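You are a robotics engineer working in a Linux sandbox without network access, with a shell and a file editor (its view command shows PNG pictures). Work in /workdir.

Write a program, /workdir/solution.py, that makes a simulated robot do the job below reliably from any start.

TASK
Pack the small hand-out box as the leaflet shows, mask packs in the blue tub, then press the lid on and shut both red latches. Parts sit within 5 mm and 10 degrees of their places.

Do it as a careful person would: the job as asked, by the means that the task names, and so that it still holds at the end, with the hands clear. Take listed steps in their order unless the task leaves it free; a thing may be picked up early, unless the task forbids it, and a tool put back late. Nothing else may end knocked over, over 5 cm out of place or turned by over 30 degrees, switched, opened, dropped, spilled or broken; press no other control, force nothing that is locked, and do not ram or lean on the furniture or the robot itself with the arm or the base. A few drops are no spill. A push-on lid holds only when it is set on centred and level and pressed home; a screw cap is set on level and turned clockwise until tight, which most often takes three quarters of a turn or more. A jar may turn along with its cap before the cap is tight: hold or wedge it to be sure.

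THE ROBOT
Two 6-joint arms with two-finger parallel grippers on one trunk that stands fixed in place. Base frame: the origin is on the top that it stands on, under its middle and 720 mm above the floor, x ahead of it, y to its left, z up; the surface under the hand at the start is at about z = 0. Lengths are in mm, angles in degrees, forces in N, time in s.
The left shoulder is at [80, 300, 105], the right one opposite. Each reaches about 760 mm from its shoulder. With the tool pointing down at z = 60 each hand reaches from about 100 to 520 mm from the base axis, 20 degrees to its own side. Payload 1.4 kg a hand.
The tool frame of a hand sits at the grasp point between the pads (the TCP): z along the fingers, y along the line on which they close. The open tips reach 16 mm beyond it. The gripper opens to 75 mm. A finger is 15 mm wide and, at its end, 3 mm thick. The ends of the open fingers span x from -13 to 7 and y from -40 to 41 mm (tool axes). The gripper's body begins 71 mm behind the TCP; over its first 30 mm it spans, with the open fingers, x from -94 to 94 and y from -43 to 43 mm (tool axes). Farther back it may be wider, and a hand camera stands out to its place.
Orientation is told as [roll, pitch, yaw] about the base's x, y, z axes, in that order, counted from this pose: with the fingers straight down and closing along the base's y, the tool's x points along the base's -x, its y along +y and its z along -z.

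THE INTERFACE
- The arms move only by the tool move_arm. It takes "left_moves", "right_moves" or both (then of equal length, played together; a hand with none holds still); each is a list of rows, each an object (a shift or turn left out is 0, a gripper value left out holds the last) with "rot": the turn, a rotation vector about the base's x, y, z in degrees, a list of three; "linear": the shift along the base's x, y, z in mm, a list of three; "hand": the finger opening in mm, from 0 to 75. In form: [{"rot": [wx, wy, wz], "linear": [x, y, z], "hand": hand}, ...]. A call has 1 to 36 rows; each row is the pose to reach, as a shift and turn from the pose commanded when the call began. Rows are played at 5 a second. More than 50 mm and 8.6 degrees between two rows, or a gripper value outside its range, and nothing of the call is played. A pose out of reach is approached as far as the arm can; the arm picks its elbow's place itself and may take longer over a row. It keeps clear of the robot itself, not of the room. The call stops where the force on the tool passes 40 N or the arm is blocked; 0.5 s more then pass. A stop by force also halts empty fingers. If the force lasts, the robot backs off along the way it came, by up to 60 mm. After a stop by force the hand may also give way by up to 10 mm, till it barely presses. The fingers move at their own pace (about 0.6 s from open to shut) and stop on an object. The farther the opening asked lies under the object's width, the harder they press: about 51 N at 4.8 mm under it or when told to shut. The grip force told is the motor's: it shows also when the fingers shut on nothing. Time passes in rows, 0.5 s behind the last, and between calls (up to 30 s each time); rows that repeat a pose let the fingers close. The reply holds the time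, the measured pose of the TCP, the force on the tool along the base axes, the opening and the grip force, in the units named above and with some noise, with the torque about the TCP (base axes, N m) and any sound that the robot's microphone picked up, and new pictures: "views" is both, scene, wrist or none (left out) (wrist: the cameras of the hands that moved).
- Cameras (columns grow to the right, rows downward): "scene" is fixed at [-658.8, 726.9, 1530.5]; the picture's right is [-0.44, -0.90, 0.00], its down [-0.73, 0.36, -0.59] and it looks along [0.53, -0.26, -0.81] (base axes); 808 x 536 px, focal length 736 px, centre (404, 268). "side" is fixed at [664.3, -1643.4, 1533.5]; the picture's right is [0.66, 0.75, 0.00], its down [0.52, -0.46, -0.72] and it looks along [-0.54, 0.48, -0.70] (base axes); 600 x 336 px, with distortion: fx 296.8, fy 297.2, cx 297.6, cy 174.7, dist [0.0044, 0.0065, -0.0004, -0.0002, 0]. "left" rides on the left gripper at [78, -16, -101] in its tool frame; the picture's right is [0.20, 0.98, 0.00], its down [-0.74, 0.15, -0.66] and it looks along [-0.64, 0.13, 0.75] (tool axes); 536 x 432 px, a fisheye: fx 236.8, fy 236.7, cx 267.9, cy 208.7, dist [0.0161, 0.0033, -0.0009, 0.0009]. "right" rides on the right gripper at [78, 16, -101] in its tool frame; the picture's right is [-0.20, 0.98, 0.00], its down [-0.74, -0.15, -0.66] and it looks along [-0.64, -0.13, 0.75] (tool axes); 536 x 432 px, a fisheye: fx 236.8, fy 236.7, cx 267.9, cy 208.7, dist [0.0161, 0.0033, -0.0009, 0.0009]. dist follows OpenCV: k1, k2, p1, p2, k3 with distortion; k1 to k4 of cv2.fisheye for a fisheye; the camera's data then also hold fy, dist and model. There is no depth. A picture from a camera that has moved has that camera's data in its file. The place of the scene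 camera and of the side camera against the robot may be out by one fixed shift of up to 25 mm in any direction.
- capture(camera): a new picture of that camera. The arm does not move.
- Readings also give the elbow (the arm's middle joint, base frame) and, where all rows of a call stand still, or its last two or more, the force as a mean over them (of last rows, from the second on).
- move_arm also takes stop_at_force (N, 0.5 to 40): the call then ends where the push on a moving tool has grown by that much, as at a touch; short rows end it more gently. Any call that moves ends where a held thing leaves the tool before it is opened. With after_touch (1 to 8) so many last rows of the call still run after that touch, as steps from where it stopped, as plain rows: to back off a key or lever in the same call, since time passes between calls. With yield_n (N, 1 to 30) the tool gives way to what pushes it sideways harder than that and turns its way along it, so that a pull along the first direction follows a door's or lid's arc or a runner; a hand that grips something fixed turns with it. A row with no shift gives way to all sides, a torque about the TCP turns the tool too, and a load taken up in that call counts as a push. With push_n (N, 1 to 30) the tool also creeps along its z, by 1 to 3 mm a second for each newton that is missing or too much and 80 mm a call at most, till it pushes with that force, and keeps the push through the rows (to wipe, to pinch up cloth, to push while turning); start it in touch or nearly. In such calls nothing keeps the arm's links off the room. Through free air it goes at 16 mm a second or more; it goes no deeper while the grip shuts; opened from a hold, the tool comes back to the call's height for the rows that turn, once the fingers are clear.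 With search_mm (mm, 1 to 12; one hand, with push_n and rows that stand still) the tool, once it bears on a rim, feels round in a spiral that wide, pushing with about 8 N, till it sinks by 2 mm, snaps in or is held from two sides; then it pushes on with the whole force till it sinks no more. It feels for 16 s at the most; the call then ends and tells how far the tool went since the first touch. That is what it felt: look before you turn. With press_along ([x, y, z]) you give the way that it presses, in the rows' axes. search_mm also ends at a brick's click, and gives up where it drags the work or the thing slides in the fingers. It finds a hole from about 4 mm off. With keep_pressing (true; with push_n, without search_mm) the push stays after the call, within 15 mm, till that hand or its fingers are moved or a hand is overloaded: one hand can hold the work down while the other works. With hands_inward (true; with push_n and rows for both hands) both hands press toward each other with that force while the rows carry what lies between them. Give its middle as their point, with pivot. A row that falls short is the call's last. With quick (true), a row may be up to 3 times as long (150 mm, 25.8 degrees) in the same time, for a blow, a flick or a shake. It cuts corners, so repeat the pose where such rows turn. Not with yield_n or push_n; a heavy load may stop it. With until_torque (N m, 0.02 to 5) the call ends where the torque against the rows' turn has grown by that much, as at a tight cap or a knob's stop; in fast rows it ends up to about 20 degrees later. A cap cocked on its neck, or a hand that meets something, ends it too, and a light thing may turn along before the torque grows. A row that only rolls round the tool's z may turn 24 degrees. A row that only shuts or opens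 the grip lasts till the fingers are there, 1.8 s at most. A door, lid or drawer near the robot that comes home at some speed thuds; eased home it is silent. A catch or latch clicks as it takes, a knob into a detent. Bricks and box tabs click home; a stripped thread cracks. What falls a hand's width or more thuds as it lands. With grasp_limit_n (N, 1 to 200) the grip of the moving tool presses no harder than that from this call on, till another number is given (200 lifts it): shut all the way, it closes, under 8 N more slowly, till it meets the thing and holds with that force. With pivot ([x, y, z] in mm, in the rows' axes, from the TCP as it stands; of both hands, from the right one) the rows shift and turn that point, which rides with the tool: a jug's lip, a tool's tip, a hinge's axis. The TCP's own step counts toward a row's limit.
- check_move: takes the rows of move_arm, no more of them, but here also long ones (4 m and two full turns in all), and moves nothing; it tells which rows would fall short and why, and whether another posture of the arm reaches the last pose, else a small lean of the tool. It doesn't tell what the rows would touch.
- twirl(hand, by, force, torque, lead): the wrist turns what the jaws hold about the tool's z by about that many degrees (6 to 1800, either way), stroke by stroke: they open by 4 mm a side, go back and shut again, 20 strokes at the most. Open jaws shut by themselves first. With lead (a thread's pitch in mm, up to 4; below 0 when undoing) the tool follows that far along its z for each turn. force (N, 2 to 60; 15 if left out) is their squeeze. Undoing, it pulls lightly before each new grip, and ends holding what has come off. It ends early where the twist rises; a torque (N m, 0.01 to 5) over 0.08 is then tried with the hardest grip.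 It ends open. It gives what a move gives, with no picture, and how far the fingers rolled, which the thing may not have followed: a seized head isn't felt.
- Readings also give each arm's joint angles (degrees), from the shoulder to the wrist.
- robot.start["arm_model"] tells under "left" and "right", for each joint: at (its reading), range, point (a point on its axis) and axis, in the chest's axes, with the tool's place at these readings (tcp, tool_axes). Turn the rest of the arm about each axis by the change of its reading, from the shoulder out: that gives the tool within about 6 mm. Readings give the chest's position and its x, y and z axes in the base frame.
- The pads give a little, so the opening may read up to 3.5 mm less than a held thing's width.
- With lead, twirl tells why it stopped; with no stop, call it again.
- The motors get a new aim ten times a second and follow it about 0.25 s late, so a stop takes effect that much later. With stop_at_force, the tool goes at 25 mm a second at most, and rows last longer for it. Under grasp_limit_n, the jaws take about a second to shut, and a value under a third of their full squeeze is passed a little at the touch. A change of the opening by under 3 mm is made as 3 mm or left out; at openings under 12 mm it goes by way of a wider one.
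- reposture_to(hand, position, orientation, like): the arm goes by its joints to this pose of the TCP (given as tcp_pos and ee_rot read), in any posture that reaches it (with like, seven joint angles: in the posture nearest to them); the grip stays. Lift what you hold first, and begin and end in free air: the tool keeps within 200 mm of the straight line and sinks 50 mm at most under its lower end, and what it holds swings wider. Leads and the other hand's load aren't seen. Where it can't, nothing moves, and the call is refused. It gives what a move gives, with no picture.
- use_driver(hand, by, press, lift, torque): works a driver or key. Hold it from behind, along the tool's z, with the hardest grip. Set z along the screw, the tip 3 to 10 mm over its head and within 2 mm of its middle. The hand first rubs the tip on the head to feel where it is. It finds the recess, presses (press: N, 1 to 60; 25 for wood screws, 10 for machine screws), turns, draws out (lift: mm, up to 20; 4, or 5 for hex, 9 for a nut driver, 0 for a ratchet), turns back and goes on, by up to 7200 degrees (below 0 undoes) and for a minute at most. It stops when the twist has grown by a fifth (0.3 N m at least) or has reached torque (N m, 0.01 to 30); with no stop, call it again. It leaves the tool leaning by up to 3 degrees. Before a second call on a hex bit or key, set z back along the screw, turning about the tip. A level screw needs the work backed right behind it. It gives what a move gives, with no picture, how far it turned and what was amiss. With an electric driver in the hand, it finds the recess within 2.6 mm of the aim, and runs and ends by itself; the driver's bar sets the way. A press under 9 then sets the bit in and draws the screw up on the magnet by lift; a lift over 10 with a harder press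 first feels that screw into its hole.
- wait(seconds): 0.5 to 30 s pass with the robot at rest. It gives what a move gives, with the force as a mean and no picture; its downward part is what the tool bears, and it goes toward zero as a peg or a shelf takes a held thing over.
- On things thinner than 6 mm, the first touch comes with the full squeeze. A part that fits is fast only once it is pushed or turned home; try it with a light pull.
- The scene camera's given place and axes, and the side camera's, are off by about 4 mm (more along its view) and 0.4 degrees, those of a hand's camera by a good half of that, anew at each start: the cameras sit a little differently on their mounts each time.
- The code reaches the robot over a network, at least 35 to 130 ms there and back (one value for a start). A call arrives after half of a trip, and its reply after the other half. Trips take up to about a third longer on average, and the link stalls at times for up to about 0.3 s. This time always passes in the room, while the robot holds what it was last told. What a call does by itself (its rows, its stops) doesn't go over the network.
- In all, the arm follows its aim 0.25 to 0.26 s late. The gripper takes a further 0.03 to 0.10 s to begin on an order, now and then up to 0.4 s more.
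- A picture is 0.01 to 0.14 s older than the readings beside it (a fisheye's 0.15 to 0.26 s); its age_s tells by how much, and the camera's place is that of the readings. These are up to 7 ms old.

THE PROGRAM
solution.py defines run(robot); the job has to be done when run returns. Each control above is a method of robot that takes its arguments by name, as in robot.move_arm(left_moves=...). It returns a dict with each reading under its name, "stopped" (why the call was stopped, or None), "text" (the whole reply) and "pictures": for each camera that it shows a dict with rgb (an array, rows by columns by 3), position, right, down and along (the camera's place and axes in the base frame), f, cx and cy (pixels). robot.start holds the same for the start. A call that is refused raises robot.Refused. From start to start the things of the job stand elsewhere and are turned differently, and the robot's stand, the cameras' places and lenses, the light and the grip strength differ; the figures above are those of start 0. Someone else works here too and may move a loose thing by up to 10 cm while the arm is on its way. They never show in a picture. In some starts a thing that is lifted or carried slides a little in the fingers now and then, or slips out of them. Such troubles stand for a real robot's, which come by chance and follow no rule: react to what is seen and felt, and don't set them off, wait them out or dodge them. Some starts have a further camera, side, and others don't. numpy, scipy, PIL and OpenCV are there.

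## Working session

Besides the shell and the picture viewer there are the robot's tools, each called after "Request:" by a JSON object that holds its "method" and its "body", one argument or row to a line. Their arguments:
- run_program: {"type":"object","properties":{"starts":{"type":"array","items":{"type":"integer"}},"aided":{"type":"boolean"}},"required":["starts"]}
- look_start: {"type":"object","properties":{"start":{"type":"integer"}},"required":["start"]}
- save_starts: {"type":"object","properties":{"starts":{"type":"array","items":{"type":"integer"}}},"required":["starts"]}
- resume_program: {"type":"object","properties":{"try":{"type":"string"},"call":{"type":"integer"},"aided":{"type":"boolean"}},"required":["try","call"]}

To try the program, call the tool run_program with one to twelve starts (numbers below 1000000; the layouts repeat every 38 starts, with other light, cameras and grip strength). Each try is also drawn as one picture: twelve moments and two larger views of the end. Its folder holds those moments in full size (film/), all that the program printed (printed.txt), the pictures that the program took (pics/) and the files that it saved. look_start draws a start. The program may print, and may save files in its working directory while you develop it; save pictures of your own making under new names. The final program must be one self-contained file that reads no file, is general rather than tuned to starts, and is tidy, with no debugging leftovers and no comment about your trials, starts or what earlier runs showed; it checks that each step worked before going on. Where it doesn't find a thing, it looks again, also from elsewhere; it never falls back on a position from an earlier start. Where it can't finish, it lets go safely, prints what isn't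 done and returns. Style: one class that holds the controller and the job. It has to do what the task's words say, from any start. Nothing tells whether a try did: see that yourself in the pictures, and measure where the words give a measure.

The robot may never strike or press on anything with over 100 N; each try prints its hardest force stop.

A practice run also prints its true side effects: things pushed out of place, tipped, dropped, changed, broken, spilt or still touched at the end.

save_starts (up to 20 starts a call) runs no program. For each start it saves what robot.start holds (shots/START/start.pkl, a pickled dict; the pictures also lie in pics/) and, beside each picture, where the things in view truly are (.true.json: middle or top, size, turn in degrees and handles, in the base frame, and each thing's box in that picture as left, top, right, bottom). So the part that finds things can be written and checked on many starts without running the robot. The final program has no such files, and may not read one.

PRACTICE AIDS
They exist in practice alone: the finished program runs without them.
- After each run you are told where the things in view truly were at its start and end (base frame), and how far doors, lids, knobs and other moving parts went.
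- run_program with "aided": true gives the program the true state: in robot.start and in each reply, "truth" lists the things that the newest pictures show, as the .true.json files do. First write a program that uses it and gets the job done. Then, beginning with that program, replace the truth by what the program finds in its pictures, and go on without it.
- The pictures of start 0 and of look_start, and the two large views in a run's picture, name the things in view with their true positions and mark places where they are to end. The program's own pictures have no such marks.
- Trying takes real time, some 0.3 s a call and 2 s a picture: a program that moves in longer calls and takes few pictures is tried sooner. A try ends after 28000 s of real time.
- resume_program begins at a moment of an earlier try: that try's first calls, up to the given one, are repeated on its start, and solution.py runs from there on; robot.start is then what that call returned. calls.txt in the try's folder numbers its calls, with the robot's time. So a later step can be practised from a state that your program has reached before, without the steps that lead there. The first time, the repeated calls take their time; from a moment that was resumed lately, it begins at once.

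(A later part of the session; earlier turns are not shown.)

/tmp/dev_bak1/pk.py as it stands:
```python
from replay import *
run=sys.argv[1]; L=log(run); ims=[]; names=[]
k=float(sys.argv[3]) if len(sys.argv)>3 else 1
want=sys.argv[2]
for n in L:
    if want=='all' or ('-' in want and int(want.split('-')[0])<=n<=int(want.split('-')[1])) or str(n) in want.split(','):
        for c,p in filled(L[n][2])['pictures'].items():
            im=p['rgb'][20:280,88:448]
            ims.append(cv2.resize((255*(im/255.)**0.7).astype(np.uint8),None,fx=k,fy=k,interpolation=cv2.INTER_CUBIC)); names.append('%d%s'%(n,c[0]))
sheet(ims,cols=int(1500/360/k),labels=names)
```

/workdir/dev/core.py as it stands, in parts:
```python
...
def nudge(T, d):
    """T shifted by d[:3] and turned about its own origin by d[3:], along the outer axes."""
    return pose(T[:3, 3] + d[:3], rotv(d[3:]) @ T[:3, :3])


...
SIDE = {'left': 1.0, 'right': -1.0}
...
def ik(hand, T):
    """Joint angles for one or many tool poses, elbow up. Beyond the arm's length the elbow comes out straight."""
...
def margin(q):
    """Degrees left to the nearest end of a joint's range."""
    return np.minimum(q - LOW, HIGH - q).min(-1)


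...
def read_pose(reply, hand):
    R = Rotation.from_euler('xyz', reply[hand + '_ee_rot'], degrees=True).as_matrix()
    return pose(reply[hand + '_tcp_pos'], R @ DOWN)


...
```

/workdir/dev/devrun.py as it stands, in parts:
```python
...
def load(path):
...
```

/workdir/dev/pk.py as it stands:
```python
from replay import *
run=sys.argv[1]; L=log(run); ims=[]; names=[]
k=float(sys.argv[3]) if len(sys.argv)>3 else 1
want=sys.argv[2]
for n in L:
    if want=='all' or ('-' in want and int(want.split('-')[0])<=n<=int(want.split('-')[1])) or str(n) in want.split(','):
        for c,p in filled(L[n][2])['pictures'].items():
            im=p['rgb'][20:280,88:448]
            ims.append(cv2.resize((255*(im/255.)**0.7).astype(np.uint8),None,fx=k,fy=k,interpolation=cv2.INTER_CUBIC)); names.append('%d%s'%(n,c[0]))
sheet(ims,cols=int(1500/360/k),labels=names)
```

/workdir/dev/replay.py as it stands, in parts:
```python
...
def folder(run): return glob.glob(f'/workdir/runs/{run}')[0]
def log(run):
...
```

```bash
cd /workdir/runs; grep -E "====|rests|TEXT|SLID|LOST|press|latch|swung|touch|short|dragged" 019_start11/notes.txt | cut -c1-200; grep ERR 019_start11/notes.txt
```

```text
19 67 ==== tub left 4.3 lean 0 at [54.  0. 37.] [527.8 271.5] -> [-79.  -0.   4.] 
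30 114    short [-1.   1.5  3.1  0.3  0.2  0.1]
33 119 rests [-0.4 -1.6  2.4] 0.8 True
33 119 ==== mask left 1.5 lean 0 at [ 0.  0. 47.] [165.3 420.9] -> [  0. -34.   3.] 
39 137    in hand [ 1.3 -0.1  5.4 -0.1 -1.1 -0.3] 17.1 SLID
46 152 rests [ 0.4 -0.2  2. ] 1.4 True
46 152 ==== mask left 2.1 lean 0 at [ 0.  0. 47.] [237.6 552. ] -> [0. 0. 3.] 
47 157 look [ 0.1 -0.  -0.1  0.  -0.   0. ]  LOST
58 185 rests [0.  0.2 1.2] 1.0 True
61 199 ==== mask left 2.3 lean 0 at [ 0.  0. 47.] [299.3 601. ] -> [-0. 34.  3.] 
73 232 rests [ 0.7 -0.3  1.2] 1.1 True
73 232 ==== mask left 2.3 lean 0 at [ 0.  0. 47.] [309.6 666.9] -> [-0. 68.  3.] 
85 265 rests [-0.8  0.6  1. ] 0.8 True
85 265 ==== mask left 4.2 lean 0 at [ 0.  0. 47.] [336.7 735.4] -> [  0. -68.   3.] 
98 301 rests [-0.5  1.3  0.9] 0.4 True
98 301 ==== wipes right 1.6 lean 0 at [ 0.  0. 47.] [ 333.2 -209.2] -> [ 33.3 -34.    4. ] 
111 337 rests [-1.  -0.7  1.1] 2.1 True
111 337 ==== wipes left 3.1 lean 0 at [ 0.  0. 47.] [ 148.9 -209.9] -> [33.3 -0.   4. ] 
124 376 rests [ 0.6 -0.1 -0.1] 0.2 True
124 376 ==== wipes right 3.3 lean 0 at [ 0.  0. 47.] [ 395.6 -346.5] -> [33.3 34.   4. ] 
132 402 look [-0.1 -0.1 -0.1  0.1 -0.  -0. ] bo0.68/260 wi*0.77/25 LOST
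137 413 rests [-1.  -0.3  0.1] 0.6 True
140 427 ==== wipes right 4.0 lean 0 at [-17.   0.  47.] [ 384.6 -107.4] -> [33.3 68.   4. ] 
151 459    short [ 0.  -1.1 11.6 -0.2  0.   0.3]
154 464 rests [ 1.6 -1.3  1.5] 0.8 True
154 464 ==== wipes right 5.0 lean 0 at [ 0.  0. 47.] [ 505.1 -210.5] -> [ 33.3 -68.    4. ] 
155 467 stop ['row 9 (row 9: joint 4 at its end (1 is at the shoulder); short by 11.0 mm and 1.0 degrees)'] [-5.3 34.8  0.2  0.2  1.3  1.6] [7.4, 2.2, 1.1]
164 491    short [-0.6 -3.  18.4 -0.5  0.3 -0.5]
173 508    short [-0.3  0.6 14.2  0.4 -0.3 -0.6]
176 513    in hand [ 5.  -0.2 -1.7  0.1  7.3  0.1] 20.5 SLID
180 522    short [-0.6  0.9 15.3  0.6 -0.1  0. ]
189 540 rests [-1.2  1.2  0.9] 3.4 True
189 540 ==== bottle left 1.8 lean 0 at [ 0.  0. 58.] [477.5  95.5] -> [103.2 -34.    4. ] 
203 578 rests [-2.6 -1.6  1.1] 0.5 True
203 578 ==== bottle right 2.1 lean 0 at [ 0.  0. 58.] [ 414.6 -186.3] -> [103.2 -68.    4. ] 
217 616 rests [ 2.1 -0.8  1.2] 1.5 True
217 616 ==== bottle left 2.4 lean 0 at [ 0.  0. 58.] [444.1 -45.5] -> [103.2   0.    4. ] 
231 653 rests [-1.4 -1.1  1.8] 1.7 True
231 653 ==== bottle left 2.4 lean 0 at [ 0.  0. 58.] [532.2  86. ] -> [103.2  34.    4. ] 
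243 683 rests [-1.4 -1.3  1.8] 1.7 True
243 683 ==== bottle left 2.8 lean 0 at [ 0.  0. 58.] [530.   27.6] -> [103.2  68.    4. ] 
256 714 rests [-1.7 -1.4  2. ] 1.2 True
256 714 ==== lid left 3.5 lean 0 at [ 0.  0. 31.] [582.7 578.4] -> [ 0.   0.  70.2] 
257 718 stop ["row 13 (row 13: the arm can't take that pose from this posture; short by 32.0 mm and 4.0 degrees)"] [   4.7 -126.9    9.9    1.2    7.1  -21.7] [-0.8, 0.4, 1.7]
257 718 look [0. 0. 0. 0. 0. 0.]  LOST
259 730 ==== lid left 3.5 lean 0 at [ 0.  0. 31.] [584.2 578.2] -> [ 0.  -0.  70.2] 
266 747 ==== lid left 3.5 lean 0 at [ 0.  0. 31.] [579.4 572.3] -> [ 0.  -0.  70.2] 
272 762 stop ['row 11 (row 11: joint 4 at its end (1 is at the shoulder); short by 12.0 mm and 3.0 degrees)'] [161.8 249.   89.6  31.8   7.6  62.8] [1.2, 0.5, -2.3]
275 775    short [ 0.2 -1.3  2.1 -0.6 -0.4 -0.1]
277 778    press 7 0 [-2.5  2.6  6.1] [ 0.4  4.6 -0.6  1.9 -0.9  0.2]
278 TEXT ['heard: snap']
278 780    press 11 0.2 [-1.3  0.6 10.5] [-0.3  6.1 -1.7  2.2 -0.9  0.2]
281 784 rests [ 3.  -0.   0.9] 0.4 True
281 784 ==== latch right [300.9 -19. ]
283 794 latch 10.6 [-0.7 -0.3  0.4] [(4, -12), (3, -11), (-6, 0), (3, 9), (6, 11), (3, 13), (-15, 23), (-15, 24), (-27, 36), (-28, 38), (-31, 50), (-30, 54), (-11, 58), (-19, 60), (-37, 75), (-39, 76)
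288 807    swung [ 1.2  0.9 -3.6] [ 0.6  1.2 -2.1]
290 812 latch 86.0 [-0.7  0.1  0. ] [(-29, -13), (-24, -7), (-17, 1), (-23, 7), (-27, 12), (-26, 18), (-31, 24), (-30, 30), (-29, 36), (-28, 42), (-26, 49), (-22, 56), (-23, 58), (-24, 64), (-24, 72),
292 817    touch [ 0.7 -0.  -8.2]
293 819    press 7 0 [-0.1 -0.4  0.1] [ -2.1 -15.   -4.1  -0.2   2.1   2.7]
294 820    press 11 1.7 [1.2 0.3 0.5] [ -1.2 -16.2 -10.1  -1.    1.5   2.8]
295 822    press 15 3.7 [ 0.7 -0.1  0.4] [  1.2 -17.1 -14.4  -1.8   0.8   2.8]
296 824    press 19 5.7 [1.4 1.9 1.5] [  3.2 -16.6 -19.9  -1.8   0.4   2.7]
297 825    press 23 7.7 [-1.7 -0.3  1.2] [  5.1 -15.9 -23.4  -1.9   0.3   2.6]
298 827    press 27 9.7 [1.4 3.3 6.5] [  6.2 -15.6 -26.4  -1.8  -0.1   2.5]
299 828    press 30 11.7 [ 0.2 -0.6 14. ] [  5.  -14.2 -27.2  -1.8   0.    2.7]
300 830    press 32 13.7 [ 1.6 -4.  20.6] [  3.6 -12.5 -27.7  -1.    0.1   2.6]
302 834 latch 89.1 [-0.3 -0.1  0. ] [(-34, -13), (-29, -7), (-24, 1), (-26, 7), (-29, 13), (-30, 19), (-32, 24), (-31, 30), (-30, 36), (-29, 42), (-29, 48), (-24, 58), (-24, 59), (-28, 65), (-30, 72),
302 834 ==== latch left [278.5 308.7]
304 841 latch -0.1 [ 0.5 -0.3  0.1] [(-4, -10), (5, -3), (5, 0), (4, 3), (-15, 8), (-22, 11), (-20, 13), (-42, 30), (-42, 36), (-42, 40), (-44, 44), (-42, 53), (-42, 60), (-42, 66), (-42, 72), (-42, 7
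308 TEXT ['stops so far: 1, the hardest at 52 N']
309 TEXT ['stops so far: 1, the hardest at 52 N']
309 850    swung [ 3.8  4.2 -5. ] [ 0.2  1.2 -1.4]
310 TEXT ['stops so far: 1, the hardest at 52 N']
311 TEXT ['stops so far: 1, the hardest at 52 N']
311 855 latch -16.2 [-0.5  1.2 -0.4] [(1, -16), (-4, -10), (-10, 0), (-10, 6), (-11, 11), (-10, 20), (-10, 24), (-11, 28), (-9, 36), (-12, 41), (-18, 48), (-17, 52), (-16, 56), (-21, 67), (-15, 74), (
311 855 ==== latch left [270.4 309. ]
312 TEXT ['stops so far: 1, the hardest at 52 N']
312 859 latch -8.4 [ 1.   0.6 -0.5] [(17, -8), (14, -7), (16, -5), (12, 8), (4, 9), (4, 20), (8, 23), (-9, 28), (-2, 31), (-8, 34), (-9, 45), (-20, 54), (-32, 61), (-32, 63), (-38, 71), (-14, 82), (-8
313 TEXT ['stops so far: 1, the hardest at 52 N']
314 TEXT ['stops so far: 1, the hardest at 52 N']
315 TEXT ['stops so far: 1, the hardest at 52 N']
316 TEXT ['stops so far: 1, the hardest at 52 N']
317 TEXT ['stops so far: 1, the hardest at 52 N']
317 872    swung [-0.6  0.7 -0.7] [-0.4  4.   2.5]
318 TEXT ['stops so far: 1, the hardest at 52 N']
319 TEXT ['stops so far: 1, the hardest at 52 N']
319 877 latch 64.6 [-0.2 -0.2 -0.2] [(-6, -11), (-6, -8), (-6, -4), (-12, 0), (-15, 13), (-10, 19), (-9, 26), (-14, 32), (-11, 42), (-10, 44), (-11, 46), (2, 58), (5, 62), (5, 65), (4, 67), (-6, 83), 
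319 877 ==== latch left [269.7 306.1]
320 TEXT ['stops so far: 1, the hardest at 52 N']
320 880 latch 20.7 [-1.3  1.   0.6] [(-5, -9), (-5, -8), (-5, -7), (-5, 4), (-5, 7), (19, 20), (21, 21), (17, 24), (14, 26), (-5, 43), (2, 50), (0, 53), (7, 58), (-4, 60), (-38, 70), (-8, 80), (-11, 8
321 TEXT ['stops so far: 1, the hardest at 52 N']
322 TEXT ['stops so far: 1, the hardest at 52 N']
323 TEXT ['stops so far: 1, the hardest at 52 N']
324 TEXT ['stops so far: 1, the hardest at 52 N']
325 TEXT ['stops so far: 1, the hardest at 52 N']
325 892    swung [ 1.8 -2.7 -1.2] [ 0.1  2.2 -4. ]
326 TEXT ['stops so far: 1, the hardest at 52 N']
327 TEXT ['stops so far: 1, the hardest at 52 N']
327 897 latch 80.1 [-0.4  0.   0. ] [(-17, -12), (-9, -1), (-5, 3), (-5, 7), (-5, 11), (-7, 17), (-8, 24), (-14, 31), (-5, 33), (-11, 42), (-12, 50), (-10, 54), (-9, 57), (-12, 62), (10, 76), (17, 79)
328 TEXT ['stops so far: 1, the hardest at 52 N']
329 TEXT ['stops so far: 1, the hardest at 52 N']
330 TEXT ['stops so far: 1, the hardest at 52 N']
330 904    touch [-0.5  1.   2. ]
331 TEXT ['stops so far: 1, the hardest at 52 N']
331 905    press 7 0 [ 0.1 -0.   8.1] [-6.4  6.8 -1.   1.5  2.2 -1.4]
332 TEXT ['stops so far: 1, the hardest at 52 N']
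332 907    press 11 -0.3 [-2.4  0.5 10.2] [-6.2  5.8 -1.   1.2  2.2 -1.7]
333 TEXT ['stops so far: 1, the hardest at 52 N']
333 908    press 15 -0.1 [-1.9  3.7 11.6] [-6.3  5.6 -1.3  1.5  2.3 -1.8]
334 TEXT ['stops so far: 1, the hardest at 52 N']
334 910    press 19 0.8 [-0.3  1.2 14.4] [-6.4  3.9 -2.2  0.9  2.2 -1.8]
335 TEXT ['heard: click', 'stops so far: 1, the hardest at 52 N']
335 912    press 23 1.9 [ 0.1  1.6 19.9] [-6.6  3.7 -3.5  0.9  2.3 -1.7]
336 TEXT ['stops so far: 1, the hardest at 52 N']
337 TEXT ['stops so far: 1, the hardest at 52 N']
337 915 latch 86.5 [-0.6  1.3 -0.1] [(-7, -12), (-6, -8), (-8, -4), (-12, 1), (-15, 12), (-12, 18), (-11, 24), (-18, 30), (-18, 36), (-20, 42), (-19, 49), (-11, 58), (-10, 60), (-11, 65), (-13, 69), (
338 TEXT ['stops so far: 1, the hardest at 52 N']
      ERR tub [0.1 1.9 2.5] 0.6 tilt 2 2 box [-1.5  0.2  0.3] eye [ 0.4 -0.5  0.8]
      ERR tub [0.2 1.3 3.2] 0.0 tilt 1 1 box [-1.4  0.1  0.3] eye [ 0.4 -0.5  0.8]
      ERR mask [-2.9  0.3  1.1] 0.8 tilt 1 2 box [-0.4 -0.2  0.5] eye [-0.6 -0.1  0.8]
      ERR mask [-2.  -0.4  1.2] 0.9 tilt 1 2 box [-0.5  0.   0.4] eye [-0.6 -0.1  0.8]
      ERR mask [-1.3 -0.3  0.6] 0.7 tilt 1 0 box [-0.   0.1  0.1] eye [-0.6 -0.1  0.8]
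      ERR mask [-1.4 -0.1  0.9] 0.0 tilt 1 1 box [-0.   0.   0.1] eye [-0.6 -0.1  0.8]
      ERR mask [-0.8  0.5  1.3] 0.4 tilt 2 1 box [ 0.3 -0.7 -0.1] eye [-0.6 -0.1  0.8]
      ERR mask [-2.   0.4  1. ] 0.8 tilt 1 1 box [ 0.4 -0.5 -0. ] eye [-0.6 -0.1  0.8]
      ERR mask [-1.5  0.2  1.4] 0.7 tilt 2 1 box [ 1.  -0.7  0. ] eye [-0.7 -0.1  0.7]
      ERR mask [-0.4 -0.9  1.4] 0.0 tilt 1 0 box [ 1.  -0.4  0. ] eye [-0.7 -0.1  0.7]
      ERR mask [1.2 0.2 0.3] 0.3 tilt 1 1 box [-0.4  0.1  0.4] eye [-0.8 -0.1  0.6]
      ERR mask [1.1 0.2 0.8] -0.1 tilt 1 1 box [-0.6  0.1  0.4] eye [-0.8 -0.1  0.6]
      ERR wipes [-0.4  0.8  2.4] -0.2 tilt 2 1 box [-0.8 -0.7  0.3] eye [ 0.7 -0.1  0.7]
      ERR wipes [1.  0.7 0.2] 0.3 tilt 1 2 box [-0.7 -0.4  0.2] eye [ 0.7 -0.1  0.7]
      ERR wipes [-1.4 -0.6  0. ] -0.3 tilt 2 2 box [-0.3 -0.7  0.2] eye [-0.7 -0.1  0.7]
      ERR wipes [-0.2  0.1 -0.4] 0.1 tilt 2 1 box [-0.4 -0.8  0.2] eye [-0.7 -0.1  0.7]
      ERR wipes [-0.6  0.6 -1.4] 0.8 tilt 3 3 box [-0.4 -0.4  0.2] eye [ 0.8 -0.1  0.6]
      ERR wipes [ 0.4 -0.4 -1.8] 0.4 tilt 0 1 box [-0.1 -0.2  0.2] eye [ 0.8 -0.1  0.6]
      ERR wipes [0.7 0.6 0. ] 0.7 tilt 5 5 box [ 0.1 -0.1 -0. ] eye [ 0.8 -0.1  0.5]
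      ERR wipes [ 0.6  0.1 -0.7] -0.0 tilt 2 1 box [0.2 0.1 0. ] eye [ 0.8 -0.1  0.6]
      ERR wipes [ 2.8 -0.3 -1.2] -0.1 tilt 2 1 box [ 0.2  0.8 -0.2] eye [ 0.7 -0.1  0.7]
      ERR wipes [ 1.3  0.6 -0. ] 0.6 tilt 1 2 box [ 0.2  0.8 -0.2] eye [ 0.7 -0.1  0.7]
      ERR wipes [ 0.6  1.2 -1.3] 1.0 tilt 2 6 box [-0.3  0.6 -0.1] eye [ 0.7 -0.1  0.7]
      ERR wipes [ 0.4  1.5 -1.6] 0.6 tilt 9 12 box [-0.1  0.4 -0. ] eye [ 0.7 -0.1  0.7]
      ERR wipes [-1.1  0.8 -3. ] 0.8 tilt 3 10 box [ 0.3  0.8 -0. ] eye [ 0.7 -0.1  0.7]
      ERR bottle [-0.3 -0.2  0.9] -34.2 tilt 3 3 box [0.3 0.6 0.1] eye [-0.6 -0.1  0.8]
      ERR bottle [ 0.  -0.4 -0.4] -33.6 tilt 2 3 box [0.7 0.6 0.2] eye [-0.6 -0.1  0.8]
      ERR bottle [1.4 0.7 1.3] -66.7 tilt 3 3 box [0.9 0.4 0.1] eye [ 0.6 -0.1  0.8]
      ERR bottle [0.2 0.5 0.4] -67.4 tilt 1 3 box [ 1.   0.5 -0. ] eye [ 0.6 -0.1  0.8]
      ERR bottle [-2.5 33.7 86.5] -35.2 tilt 4 0 box [ 0.5  0.5 -0.1] eye [-0.8 -0.1  0.6]
      ERR bottle [-0.5 30.3 37. ] -35.6 tilt 3 0 box [ 0.5  0.9 -0. ] eye [-0.8 -0.1  0.6]
      ERR bottle [-0.6 -0.5  0.9] 70.0 tilt 4 4 box [-0.4  0.2  0. ] eye [-0.8 -0.1  0.6]
      ERR bottle [ 0.3 -0.2  0.6] 70.1 tilt 3 3 box [-0.3  0.2  0. ] eye [-0.8 -0.1  0.6]
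      ERR bottle [-1.5 -0.5  2.3] 41.9 tilt 4 3 box [-0.2  0.1 -0.3] eye [-0.8 -0.1  0.6]
      ERR bottle [-1.1  0.1  1.4] 41.6 tilt 4 3 box [ 0.3 -0.3 -0.4] eye [-0.8 -0.1  0.7]
```

View /workdir/runs/019_start11/film.png

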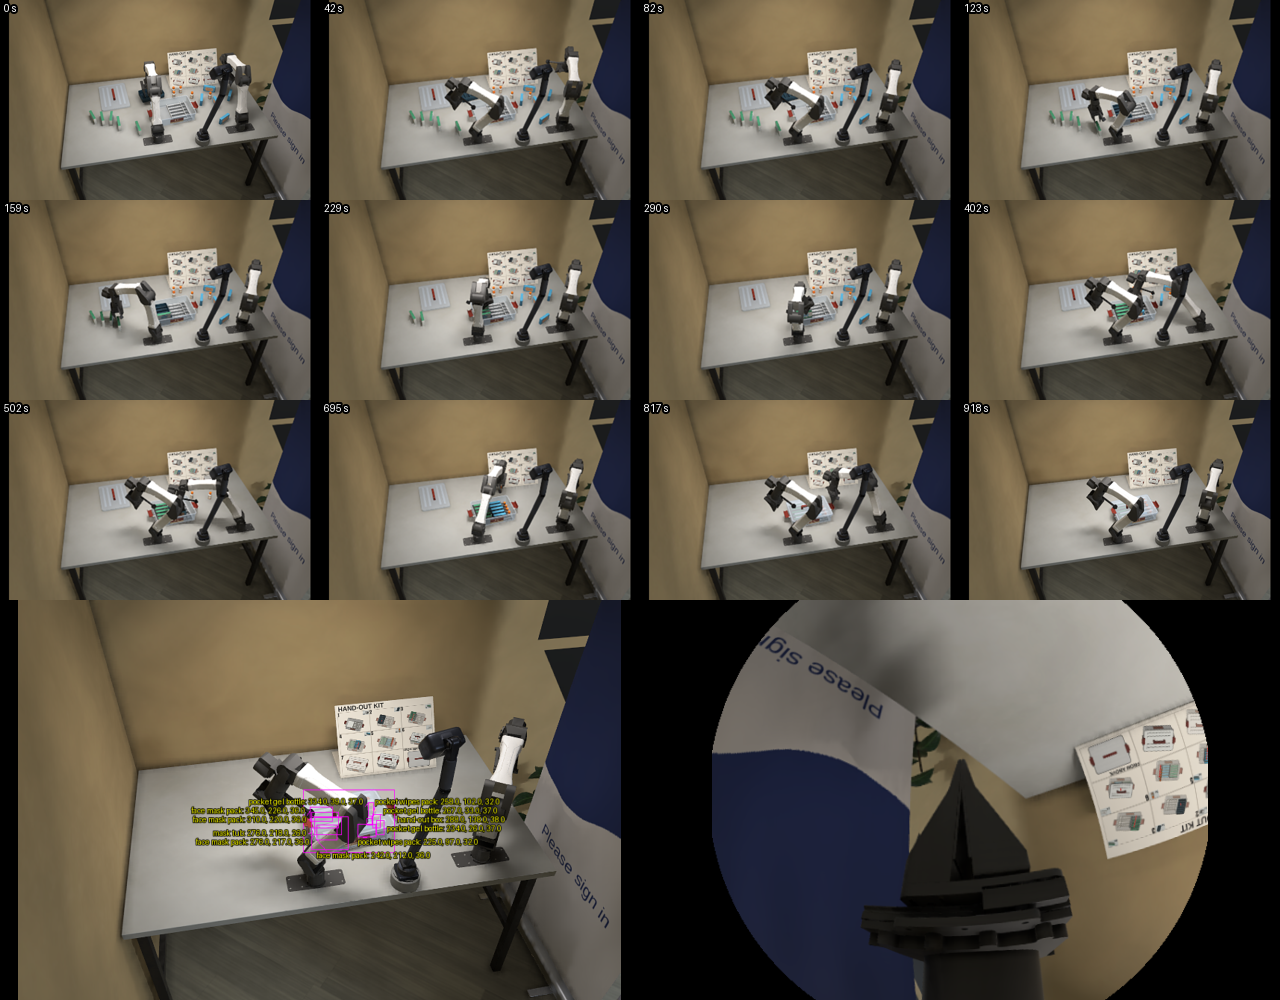

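```bash
cd /workdir/dev; cat > t20.py <<'E'
from replay import *
np.set_printoptions(precision=1,suppress=True,linewidth=220)
def track(run):
    L=log(run); cmd={}; last={}
    for n in L:
        f=folder(run)+'/ck/%03d.pkl'%(n-1); g=folder(run)+'/snap/%03d.pkl'%n
        for p in (f,g):
            if os.path.exists(p): cmd=dict(load(p)['command'])
        name,kw,r=L[n]
        for h in SIDE:
            q=ik(h,read_pose(r,h))
            if h+'_moves' in kw and h in cmd:
                rows=[nudge(cmd[h],np.r_[w['linear'],w['rot']]) for w in kw[h+'_moves']]
                stop=r['stopped'] or 'out of reach' in r['text']
                yield n,h,q,last.get(h,q),ik(h,cmd[h]),ik(h,np.array(rows)),bool(stop),r,kw
                cmd[h]=rows[-1]
                if stop:
                    cmd[h]=read_pose(r,h)
                    if "row's line" in (r['stopped'] or ''): del cmd[h]
            last[h]=q
if __name__=='__main__':
  a,b=map(int,sys.argv[2].split('-'))
  for n,h,q,q0,c0,C,stop,r,kw in track(sys.argv[1]):
    if a<=n<=b: print(n,h[0],'%.0f'%r['t'],len(C),'q3 %.0f'%q[2],'dcmd',C[-1]-c0,'dq',q-q0,'err',q-C[-1],'STOP'*stop)
E
python3 t20.py 019_start3 21-45; python3 - <<'E'
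from t20 import *
for run,ns in (('019_start3',(45,)),('019_start11',(155,257,272))):
  for n,h,q,q0,c0,C,stop,r,kw in track(run):
    if n in ns:
        print(n,[l for l in r['text'].split('\n') if 'reach' in l]); k=np.argsort(margin(C))[:3]; print(k+1,C[k]); print('at',q)
E
```

```text
21 l 88 26 q3 39 dcmd [ 84.7  80.3 -62.7   1.8  -1.1 -75.4] dq [ 84.6  80.6 -64.2  -0.4  -0.5 -75.3] err [ 0.   0.6 -1.6 -1.9  0.4  0.7] 
22 l 90 9 q3 40 dcmd [ 0.1  4.1 -0.7  0.4 -0.3 -0.2] dq [-0.   3.4  0.6 -0.3 -0.5 -0.3] err [-0.1 -0.1 -0.3 -2.6  0.2  0.5] 
23 l 93 11 q3 43 dcmd [-0.  -0.2  2.2  0.9 -0.4 -0.7] dq [ 0.1 -0.1  3.   0.5 -0.3 -0.5] err [ 0.   0.   0.5 -3.1  0.3  0.8] 
24 l 96 9 q3 49 dcmd [-0.1 -1.6  7.7 -6.6 -0.1 -0.2] dq [-0.1 -0.8  6.5 -2.7 -0.  -0.5] err [ 0.   0.8 -0.8  0.8  0.4  0.4] STOP
28 l 104 7 q3 38 dcmd [ 0.3 -2.5 -2.6  2.7  1.1  0.2] dq [ 0.3 -2.2 -2.   0.4  0.3  0.2] err [ 0.1  1.4 -1.  -3.3 -0.  -0.2] 
29 l 107 9 q3 41 dcmd [-0.1  2.7  2.5 -1.1 -0.5 -0.9] dq [-0.1  2.   3.1 -0.2 -0.1  0. ] err [ 0.2  0.7 -0.3 -2.4  0.4  0.7] 
30 l 110 10 q3 43 dcmd [-0.2 -0.8  2.3  0.7 -0.3 -0.4] dq [-0.3 -0.6  2.1  0.4 -0.1 -0.4] err [ 0.1  0.9 -0.5 -2.7  0.6  0.7] 
31 l 111 6 q3 44 dcmd [ 0.1 -0.4  0.9 -0.2 -0.2  0.1] dq [ 0.1 -0.3  1.2  0.2  0.   0.1] err [ 0.2  1.  -0.2 -2.3  0.8  0.7] 
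32 l 113 6 q3 44 dcmd [-0.1 -0.3  0.4 -1.  -0.2 -0. ] dq [-0.  -0.1 -0.4 -0.2 -0.1 -0. ] err [ 0.2  1.2 -0.9 -1.5  0.9  0.8] 
33 l 115 9 q3 44 dcmd [ 0.  -1.3  7.6 -6.6 -0.1  0. ] dq [-0.   0.1  0.7 -0.  -0.  -0. ] err [ 0.2  2.6 -7.8  5.1  1.   0.7] STOP
37 l 122 7 q3 38 dcmd [ 0.4 -0.5 -7.5  6.3  1.5  0.8] dq [ 0.3 -1.6 -4.5 -0.1  0.9  0.2] err [ 0.3  1.7 -1.6 -3.   0.7  0.1] 
38 l 125 9 q3 39 dcmd [ 0.   2.5  2.6 -1.2 -0.5 -0.6] dq [ 0.1  3.2  0.2  0.1 -0.  -0.1] err [ 0.3  2.4 -4.  -1.8  1.1  0.5] 
39 l 129 14 q3 44 dcmd [-0.4 -1.4  4.1  1.1 -1.2 -0.4] dq [-0.4 -1.5  5.6  0.7 -0.9 -0. ] err [ 0.3  2.3 -2.5 -2.2  1.4  0.9] 
40 l 131 7 q3 44 dcmd [ 0.  -0.3 -0.6 -0.1 -0.3 -0.3] dq [ 0.  -0.4 -0.6 -0.  -0.2 -0.1] err [ 0.3  2.2 -2.6 -2.2  1.4  1.1] 
41 l 133 10 q3 48 dcmd [ 0.  -1.1  7.7 -6.5 -0.1 -0.1] dq [ 0.2 -0.3  4.7  0.2  0.  -0.1] err [ 0.5  3.1 -5.5  4.5  1.5  1.2] STOP
45 l 141 24 q3 37 dcmd [ 12.5 -26.9  21.6   7.7   2.  129.2] dq [  0.3   1.1 -14.6   5.9   0.9   0.2] err [ -11.8   31.   -41.7    3.1    0.3 -128.1] STOP
45 ['left hand out of reach, approached as far as the arm can: row 4 (row 4: joint 4 at its end (1 is at the shoulder); short by 19.0 mm and 1.0 degrees)']
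[4 6 7] [[ 36.   46.   39.4  85.1  89.8 -75.4]
 [ 37.1  42.2  41.9  84.9  90.  -63.3]
 [ 37.9  40.7  43.9  84.9  90.  -54.7]]
at [ 36.1  50.4  36.5  81.5  90.1 -75.3]
155 ['right hand out of reach, approached as far as the arm can: row 9 (row 9: joint 4 at its end (1 is at the shoulder); short by 11.0 mm and 1.0 degrees)']
[11 13 12] [[ 10.5  45.4  44.   84.3  77.4 -51. ]
 [ 10.5  45.4  44.   84.3  77.4 -51. ]
 [ 10.5  45.4  44.   84.3  77.4 -51. ]]
at [ 14.7  48.6  38.1  87.6  77.2 -48.3]
257 ["left hand out of reach, approached as far as the arm can: row 13 (row 13: the arm can't take that pose from this posture; short by 32.0 mm and 4.0 degrees)"]
[20 19 18] [[-31.2  58.9  26.2  59.3  71.  -22.1]
 [-31.2  58.9  26.2  59.3  71.  -22.1]
 [-31.2  58.9  26.2  59.3  71.  -22.1]]
at [-19.1  61.   16.2  76.9  69.6 -33. ]
272 ['left hand out of reach, approached as far as the arm can: row 11 (row 11: joint 4 at its end (1 is at the shoulder); short by 12.0 mm and 3.0 degrees)']
[14 15 13] [[  1.1  15.2  68.1  85.3  83.2 -47.7]
 [  4.1  12.6  73.2  85.3  79.  -50.4]
 [ -2.1  18.4  62.5  85.3  86.7 -44.8]]
at [-10.7  28.7  47.4  87.4  89.5 -34.6]
```

```bash
cd /workdir/dev; python3 - <<'E'
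from t20 import *
import collections
c=collections.Counter()
for run in ('019_start3','019_start11'):
    for n,(name,kw,r) in log(run).items():
        for l in r['text'].split('\n'):
            if not re.match(r'(left|right)_|t:|chest|head pan',l): c[re.sub(r'-?[\d.]+','#',l).replace('left','H').replace('right','H')]+=1
for k,v in c.most_common(): print(v,k)
E
python3 t20.py 019_start11 244-275 | cut -c1-200;  python3 t20.py 019_start11 1-22 | cut -c1-200
```

```text
538 H joints allow a turn about the tool's z of: [#, #]
111 stops so far: #, the hardest at # N
72 stops so far: #
66 stopped in row # (H hand): the force on the tool changed by as much as was asked; the commanded pose now lies on the row's line, as far along as the tool got
25 stopped in row # (H hand): the force on the tool passed its limit at # N (the readings are from after the stop); the commanded pose is now the measured one
5 H hand out of reach, approached as far as the arm can: row # (row #: joint # at its end (# is at the shoulder); short by # mm and # degrees)
1 stopped in row # (H hand): the arm was blocked; the commanded pose is now the measured one
1 stopped in row # (H hand): the held thing H the tool; the commanded pose is now the measured one
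1 H hand out of reach, approached as far as the arm can: row # (row #: the arm can't take that pose from this posture; short by # mm and # degrees)
1 heard: snap
1 heard: click
244 l 686 14 q3 32 dcmd [ -6.4  45.2 -70.3  17.5  23.9  46.7] dq [ -6.6  42.  -65.7  13.3  21.   46.7] err [-0.8 -1.8  3.1 -1.  -3.7 -2.1] 
245 l 689 7 q3 34 dcmd [ 0.1 -0.2  3.1 -2.   0.7  1.2] dq [ 0.1  0.1  2.6 -1.   0.7  1.1] err [-0.8 -1.5  2.5 -0.  -3.8 -2.1] 
246 l 691 9 q3 36 dcmd [ 1.1  0.8  0.3 -2.   4.9  4.1] dq [ 0.9  0.5  1.4 -2.7  4.8  4.1] err [-1.  -1.9  3.6 -0.8 -3.9 -2.1] 
247 l 693 9 q3 39 dcmd [ 0.2 -3.1 11.2 -8.3  0.1  0. ] dq [ 0.1 -0.6  3.1 -2.2  0.   0.1] err [-1.1  0.5 -4.5  5.4 -4.  -2.1] STOP
250 l 700 17 q3 72 dcmd [  2.5 -33.   31.   13.9 -27.9 -55.3] dq [  4.  -30.5  28.3  16.8 -23.  -55.6] err [ 0.3  2.4 -3.2  5.6  0.9 -2.2] 
251 l 703 10 q3 84 dcmd [  0.6  -0.2  10.7 -10.    0.7   0.1] dq [  0.4  -1.1  11.7 -10.    0.2  -0.1] err [ 0.1  1.5 -2.1  5.7  0.5 -2.4] 
252 l 707 11 q3 86 dcmd [-0.1 -1.1  3.  -6.6 -0.2  2.3] dq [ 0.  -0.6  2.3 -5.7 -0.1  1.6] err [ 0.2  1.9 -2.8  6.6  0.6 -3.1] 
253 l 709 9 q3 91 dcmd [-0.1 -0.   4.7 -5.2 -0.3  0.7] dq [-0.  -0.4  5.  -5.2  0.1  0.6] err [ 0.3  1.6 -2.5  6.6  0.9 -3.2] 
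254 l 711 9 q3 94 dcmd [-0.1  0.9  2.6 -3.5 -0.4  0.1] dq [-0.1  0.3  2.2 -2.8 -0.2  0.4] err [ 0.3  1.  -2.9  7.2  1.1 -2.9] STOP
256 l 714 7 q3 85 dcmd [ 0.2  0.3 -9.4 14.6  0.9 -2.9] dq [ 0.2  0.6 -9.2 13.8  0.8 -2.4] err [ 0.2  1.4 -1.9  5.7  0.8 -2.4] 
257 l 718 20 q3 16 dcmd [-64.3  39.9 -60.3  -1.4   3.4  27.4] dq [-52.5  40.5 -68.4  10.4   1.2  18.9] err [ 12.1   2.1 -10.   17.5  -1.4 -10.9] STOP
258 l 724 24 q3 86 dcmd [-14.5 -68.6  63.5   7.7  15.5 124.4] dq [-15.5 -72.4  70.3   2.7  13.4 124.2] err [-1.  -3.9  6.8 -5.  -2.  -0.2] 
259 l 730 22 q3 88 dcmd [ 33.4  -4.5   4.9   0.4   3.8 -92.1] dq [ 33.8  -1.7   1.3   4.    3.9 -90.9] err [-0.6 -1.   3.2 -1.3 -2.   1. ] 
260 l 735 17 q3 32 dcmd [-31.   71.3 -58.8 -25.7 -17.6 -21.2] dq [-30.7  70.1 -56.2 -25.8 -16.1 -21.6] err [-0.3 -2.2  5.8 -1.4 -0.5  0.5] 
261 l 737 10 q3 50 dcmd [ -0.1  -7.8  24.  -16.2   0.3  -0.1] dq [ -0.1  -4.9  18.8 -13.4   0.   -0.1] err [-0.3  0.8  0.7  1.4 -0.8  0.5] 
262 l 740 10 q3 52 dcmd [ 0.4 -1.5  2.  -3.6  0.8 -0.4] dq [ 0.2 -1.3  1.7 -3.1  0.3 -0.1] err [-0.4  1.   0.3  1.9 -1.4  0.8] 
263 l 742 9 q3 53 dcmd [ 0.1 -0.1  5.8 -6.   0.5 -0.3] dq [ 0.1  0.1  0.6 -1.1  0.1 -0. ] err [-0.5  1.1 -4.8  6.8 -1.8  1.1] STOP
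267 l 750 8 q3 36 dcmd [ -0.3   3.1 -17.6  18.3  -1.9   1.4] dq [ -0.3   3.  -18.2  18.6  -0.9   0.4] err [-0.3 -0.1 -1.1  3.3 -0.8  0.4] 
268 l 752 10 q3 49 dcmd [ -0.2  -1.8  13.6 -11.6  -0.1  -0.1] dq [ -0.1  -1.7  13.7 -10.6  -0.1  -0. ] err [-0.3 -0.  -1.1  4.3 -0.8  0.4] 
269 l 755 11 q3 52 dcmd [ 0.3 -0.2  2.8 -5.8  0.8 -0.5] dq [ 0.2 -0.   2.4 -5.2  0.  -0.1] err [-0.3  0.1 -1.6  4.8 -1.5  0.8] 
270 l 758 10 q3 58 dcmd [ 0.   0.3  5.3 -5.8  0.7 -0.3] dq [ 0.  -0.1  6.3 -6.5  0.6 -0.1] err [-0.3 -0.3 -0.6  4.2 -1.6  1. ] 
271 l 759 2 q3 58 dcmd [0. 0. 0. 0. 0. 0.] dq [ 0.   0.  -0.1 -0.1 -0.   0. ] err [-0.3 -0.3 -0.7  4.1 -1.7  1.1] 
272 l 762 25 q3 47 dcmd [ 47.8 -61.7  59.8  25.5 -23.5 -39.4] dq [ 20.7 -22.3 -10.4  52.3  18.  -12.9] err [-27.5  39.1 -71.   30.9  39.9  27.5] STOP
273 l 769 28 q3 119 dcmd [ 27.4 -39.3  70.9 -30.7 -39.7 -27.2] dq [ 27.4 -39.9  71.4 -30.6 -37.9 -27.1] err [-0.  -0.6  0.5  0.1  1.8  0. ] 
274 l 773 8 q3 120 dcmd [ 0.   0.7  0.8 -1.5 -1.9 -0. ] dq [-0.1  0.6  1.1 -1.8 -1.7 -0.2] err [-0.1 -0.8  0.7 -0.1  2.  -0.1] 
275 l 775 10 q3 123 dcmd [ 0.1  0.8  4.  -4.7 -0.2  0.1] dq [ 0.   0.2  3.4 -4.  -0.6  0.1] err [-0.2 -1.4  0.   0.6  1.5 -0.1] STOP
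1 r 2 9 q3 103 dcmd [-27.6 -57.3  30.6   0.2   1.   -0.2] dq [0. 0. 0. 0. 0. 0.] err [ 1.   0.8 -0.8 -0.2  1.   1.6] 
2 l 8 27 q3 81 dcmd [-75.8 -34.7   7.8   0.6  -3.5  90. ] dq [-75.8 -35.1   8.4   0.1  -3.   89.5] err [-0.  -0.5  0.7 -0.6  0.4 -0.6] 
3 l 11 11 q3 81 dcmd [39.8  0.4  0.  -0.  -0.4 -0.2] dq [40.   0.5 -0.3  0.1 -0.9  0.3] err [ 0.2 -0.4  0.4 -0.5 -0.  -0.1] 
4 l 14 11 q3 73 dcmd [40.7  6.5 -7.6  0.2 -0.3  0.8] dq [40.7  6.7 -7.7  0.4 -0.5  0.8] err [ 0.2 -0.2  0.2 -0.4 -0.2 -0.1] 
5 l 17 11 q3 73 dcmd [39.6 -0.2 -0.   0.  -0.6 -0.3] dq [39.5 -0.1 -0.2  0.5 -0.5 -0.4] err [ 0.1 -0.   0.1  0.1 -0.1 -0.1] 
6 l 21 18 q3 88 dcmd [  5.3  10.6  14.3   2.8   4.9 -91.3] dq [  5.1  10.3  14.3   2.4   4.6 -91.1] err [-0.1 -0.4  0.1 -0.3 -0.4  0.1] 
7 l 25 18 q3 73 dcmd [  4.7 -10.7 -14.3  -2.9   4.3 -91.2] dq [  5.  -10.5 -14.1  -2.2   4.4 -90.7] err [ 0.2 -0.1  0.3  0.4 -0.3  0.6] 
8 l 28 11 q3 73 dcmd [-34.7   0.2   0.   -0.    0.5   0.2] dq [-34.7   0.7  -0.8   0.1   1.2  -0.1] err [ 0.2  0.4 -0.6  0.5  0.4  0.2] 
9 l 33 20 q3 85 dcmd [-19.8 -10.9  12.2   1.3  -4.3  91.4] dq [-20.2 -11.2  12.6   0.4  -4.4  90.6] err [-0.2  0.1 -0.2 -0.4  0.3 -0.5] 
10 l 37 16 q3 111 dcmd [-43.3  -4.9  26.3   0.4   0.1  31.9] dq [-42.9  -5.1  26.2   0.8   0.2  32.2] err [ 0.3 -0.1 -0.3 -0.1  0.4 -0.2] 
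11 l 39 7 q3 103 dcmd [ -5.6 -13.8  -8.3  -2.2   1.  -31. ] dq [ -6.2 -13.5  -8.   -1.4   0.9 -30.1] err [-0.3  0.2 -0.   0.7  0.3  0.7] 
12 r 42 16 q3 81 dcmd [ 11.3  23.2 -22.7   0.3  -5.4  89.7] dq [ 10.6  22.4 -22.    0.7  -5.6  87.8] err [ 0.1 -0.1  0.2  0.2  0.5 -0.4] 
13 r 45 9 q3 73 dcmd [21.   6.4 -7.6  0.2  0.   1. ] dq [20.2  6.3 -7.5  0.3 -1.   0.4] err [-0.6 -0.2  0.3  0.3 -0.4 -1. ] 
14 r 48 11 q3 74 dcmd [39.6 -0.2 -0.   0.  -0.6 -0.3] dq [39.9 -0.4  0.4 -0.1 -0.7 -0. ] err [-0.3 -0.4  0.8  0.1 -0.5 -0.7] 
15 r 52 18 q3 87 dcmd [  5.3  10.6  14.3   2.8   4.9 -91.3] dq [  5.4  11.   13.4   2.5   4.9 -89.9] err [-0.2 -0.1 -0.2 -0.2 -0.5  0.6] 
16 r 56 19 q3 73 dcmd [  4.7 -10.7 -14.3  -2.9   4.3 -91.2] dq [  4.6 -10.4 -14.3  -2.4   4.3 -91.3] err [-0.2  0.2 -0.2  0.4 -0.5  0.6] 
17 r 59 10 q3 74 dcmd [-34.7   0.2   0.   -0.    0.5   0.2] dq [-34.1  -0.1   0.6  -0.1   1.5   0.5] err [ 0.3 -0.1  0.4  0.3  0.4  0.8] 
18 r 63 20 q3 85 dcmd [-19.8 -10.9  12.2   1.3  -4.3  91.4] dq [-20.1 -10.7  11.5   0.9  -4.4  89.6] err [ 0.   0.2 -0.3 -0.1  0.3 -1. ] 
19 r 67 13 q3 112 dcmd [-18.5  -4.8  26.4   0.4  -0.2  31.6] dq [-18.6  -5.1  26.7   0.3  -0.2  31.7] err [-0.1 -0.2  0.1 -0.2  0.3 -0.9] 
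20 r 82 7 q3 103 dcmd [ -6.8 -12.2  -8.5  -1.    1.1 -27. ] dq [ -6.9 -11.8  -8.4  -0.5   1.  -25.5] err [-0.3  0.1  0.1  0.3  0.2  0.6] 
21 l 87 23 q3 57 dcmd [ 59.5  71.7 -46.6   2.6  -2.4 -70. ] dq [ 59.9  71.5 -46.2   2.2  -2.9 -69.5] err [-0.1 -0.1  0.1  0.1 -0.5  0.4] 
22 l 90 9 q3 59 dcmd [ 0.   2.4  2.9 -2.7 -0.2 -0.3] dq [ 0.   2.5  2.1 -1.9 -0.  -0.6] err [-0.1  0.  -0.6  0.8 -0.3  0.1] 
```

```bash
cd /workdir/dev; python3 pk.py 019_start11 281-340 1; sed -n '/==== latch right/,$p' ../runs/019_start11/notes.txt | grep -E " stop |look" | cut -c1-200; python3 t20.py 019_start11 283-311 | cut -c1-200
```

```text
283 794 look [-0. -0.  0.  0. -0.  0.] li0.77/351 
285 798 stop stopped in row 5 (right hand): the force on the tool changed by as much as  [ -6.8 -13.2  31.4   1.1   1.9   3.4] [-2.8, -1.0, -1.1]
290 812 look [ 0.   0.   0.1 -0.   0.   0. ] li0.62/412 
302 834 look [ 0.  0.  0. -0.  0. -0.] li0.65/389 
304 841 look [-0. -0.  0.  0. -0. -0.] li0.82/121 
306 845 stop stopped in row 5 (left hand): the force on the tool changed by as much as w [-0.8  3.  33.8 -2.1  0.9 -1.5] [-1.7, -1.8, -0.9]
308 848 stop stopped in row 2 (left hand): the force on the tool passed its limit at 52  [ -9.1 -25.6  16.9 -18.6   2.9   5. ] [-0.1, -3.4, 4.1]
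311 855 look [-0.  -0.   0.1  0.   0.  -0. ] li0.95/214 
312 859 look [-0.   0.   0.1  0.   0.  -0. ] li0.95/107 
314 862 stop stopped in row 4 (left hand): the force on the tool changed by as much as w [-5.5  4.2 32.9  1.2  0.3 -2.1] [-0.3, 0.3, -1.8]
319 877 look [ 0.  0.  0. -0.  0.  0.] li0.79/197 
320 880 look [-0.   0.   0.1  0.   0.  -0. ]  
327 897 look [-0. -0.  0.  0.  0. -0.] li0.94/225 
330 904 stop stopped in row 7 (left hand): the force on the tool changed by as much as w [-6.8  6.1  6.6  1.5  2.  -1.4] [-2.6, 1.0, 2.8]
337 915 look [-0.  -0.   0.1 -0.  -0.   0. ] li0.95/221 
283 r 794 16 q3 101 dcmd [ 51.5  42.1  -0.7 -28.2 -33.   23.4] dq [ 54.7  39.9  -0.1 -25.4 -31.7  24. ] err [-2.   0.6 -1.2  4.4 -0.8 -6.1] 
284 r 796 7 q3 104 dcmd [ 2.5  1.4  3.3 -8.8  1.   6.4] dq [ 2.5  1.4  3.5 -8.8 -0.1  6.5] err [-2.   0.6 -1.   4.4 -1.9 -6.1] 
285 r 798 10 q3 108 dcmd [  0.1   3.    6.8 -10.    0.8   0.1] dq [ 0.   0.5  3.1 -3.8 -0.4  0.4] err [-2.1 -1.9 -4.6 10.6 -3.1 -5.7] STOP
290 r 812 12 q3 71 dcmd [ 11.7  15.4 -34.6  33.3  21.9   3.4] dq [ 11.8  14.1 -32.8  31.9  21.3   3.9] err [-1.6 -0.9  1.6  2.2 -2.  -4.7] 
291 r 815 13 q3 72 dcmd [ 1.2  0.2  1.6 -4.2  2.2  4.3] dq [ 1.2  0.3  1.3 -4.2  1.7  4.5] err [-1.6 -0.7  1.4  2.2 -2.5 -4.5] 
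292 r 817 10 q3 77 dcmd [-0.  -0.4  4.3 -4.1  0.2 -0.1] dq [-0.  -0.2  4.8 -4.5  0.4  0.1] err [-1.6 -0.6  1.9  1.7 -2.2 -4.4] 
293 r 819 5 q3 77 dcmd [ 0.1  0.5  0.3 -1.2  1.1 -0. ] dq [-0.2  0.3 -0.1 -1.   0.6 -0. ] err [-1.8 -0.8  1.5  2.  -2.6 -4.3] 
294 r 820 5 q3 78 dcmd [ 0.   0.3  0.5 -0.7  0.9 -0.2] dq [ 0.2  0.1  1.  -1.1  1.   0. ] err [-1.6 -1.   2.   1.5 -2.5 -4.1] 
295 r 822 5 q3 78 dcmd [ 0.   0.3  0.6 -0.8  0.8 -0.1] dq [ 0.1  0.3  0.3 -0.7  1.1  0. ] err [-1.5 -1.   1.7  1.7 -2.3 -4. ] 
296 r 824 5 q3 79 dcmd [-0.   0.3  0.6 -0.6  1.  -0.2] dq [-0.   0.2  0.9 -1.4  0.3  0. ] err [-1.5 -1.2  2.   0.9 -3.  -3.7] 
297 r 825 5 q3 79 dcmd [ 0.   0.3  0.5 -1.1  0.6 -0. ] dq [-0.1  0.5  0.  -0.5  0.1  0. ] err [-1.6 -1.   1.5  1.5 -3.5 -3.7] 
298 r 827 5 q3 80 dcmd [-0.   0.3  0.5 -0.5  1.  -0.2] dq [-0.  -0.1  0.7 -1.   0.2  0.1] err [-1.6 -1.4  1.7  1.  -4.3 -3.3] 
299 r 828 5 q3 80 dcmd [ 0.2  0.3  0.4 -2.7 -0.8  0.7] dq [ 0.2  0.1 -0.  -0.1 -0.1  0. ] err [-1.5 -1.5  1.2  3.6 -3.6 -3.9] 
300 r 830 5 q3 81 dcmd [ 0.2  0.2  0.4 -3.4 -1.6  1. ] dq [ 0.  -0.4  0.8 -0.9 -0.7  0.2] err [-1.8 -2.1  1.7  6.2 -2.7 -4.8] 
301 r 832 8 q3 77 dcmd [-0.5 -2.6 -3.9 11.  -3.1 -0.9] dq [-0.5 -1.  -3.6  6.  -1.7 -0.3] err [-1.7 -0.6  2.   1.1 -1.3 -4.2] 
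302 r 834 8 q3 67 dcmd [ -1.8   0.3 -10.8  13.1  -1.3  -4.2] dq [ -1.7  -0.2 -10.4  13.   -1.2  -3.7] err [-1.7 -1.1  2.3  1.  -1.2 -3.6] 
303 r 838 13 q3 101 dcmd [-66.1 -59.7  38.4  -0.4   8.3 -35.1] dq [-70.2 -55.6  34.3   0.4   7.2 -38.1] err [-5.8  3.  -1.7  1.9 -2.3 -6.7] 
304 l 841 14 q3 105 dcmd [ 11.   40.2   3.5  -3.9 -26.2  23.9] dq [ 11.   40.2   2.7  -2.7 -26.   23. ] err [-0.7  1.9 -1.9  1.7  0.4 -2. ] 
305 l 843 6 q3 111 dcmd [-0.1 -0.8  5.8 -6.7  0.   1.6] dq [-0.2 -0.4  5.6 -6.3 -0.   1. ] err [-0.8  2.4 -2.2  2.2  0.3 -2.6] 
306 l 845 10 q3 113 dcmd [ -0.    3.3   6.8 -10.7   0.1   0.4] dq [-0.   0.8  2.2 -2.8 -0.9  0.2] err [-0.8 -0.2 -6.8 10.  -0.6 -2.8] STOP
311 l 855 13 q3 115 dcmd [ 17.2 -16.7   3.7   2.4  16.7  48. ] dq [ 16.5 -15.6   3.5   3.9  15.1  46.4] err [-0.7  1.3  0.1  0.4  1.2 -2.4] 
```

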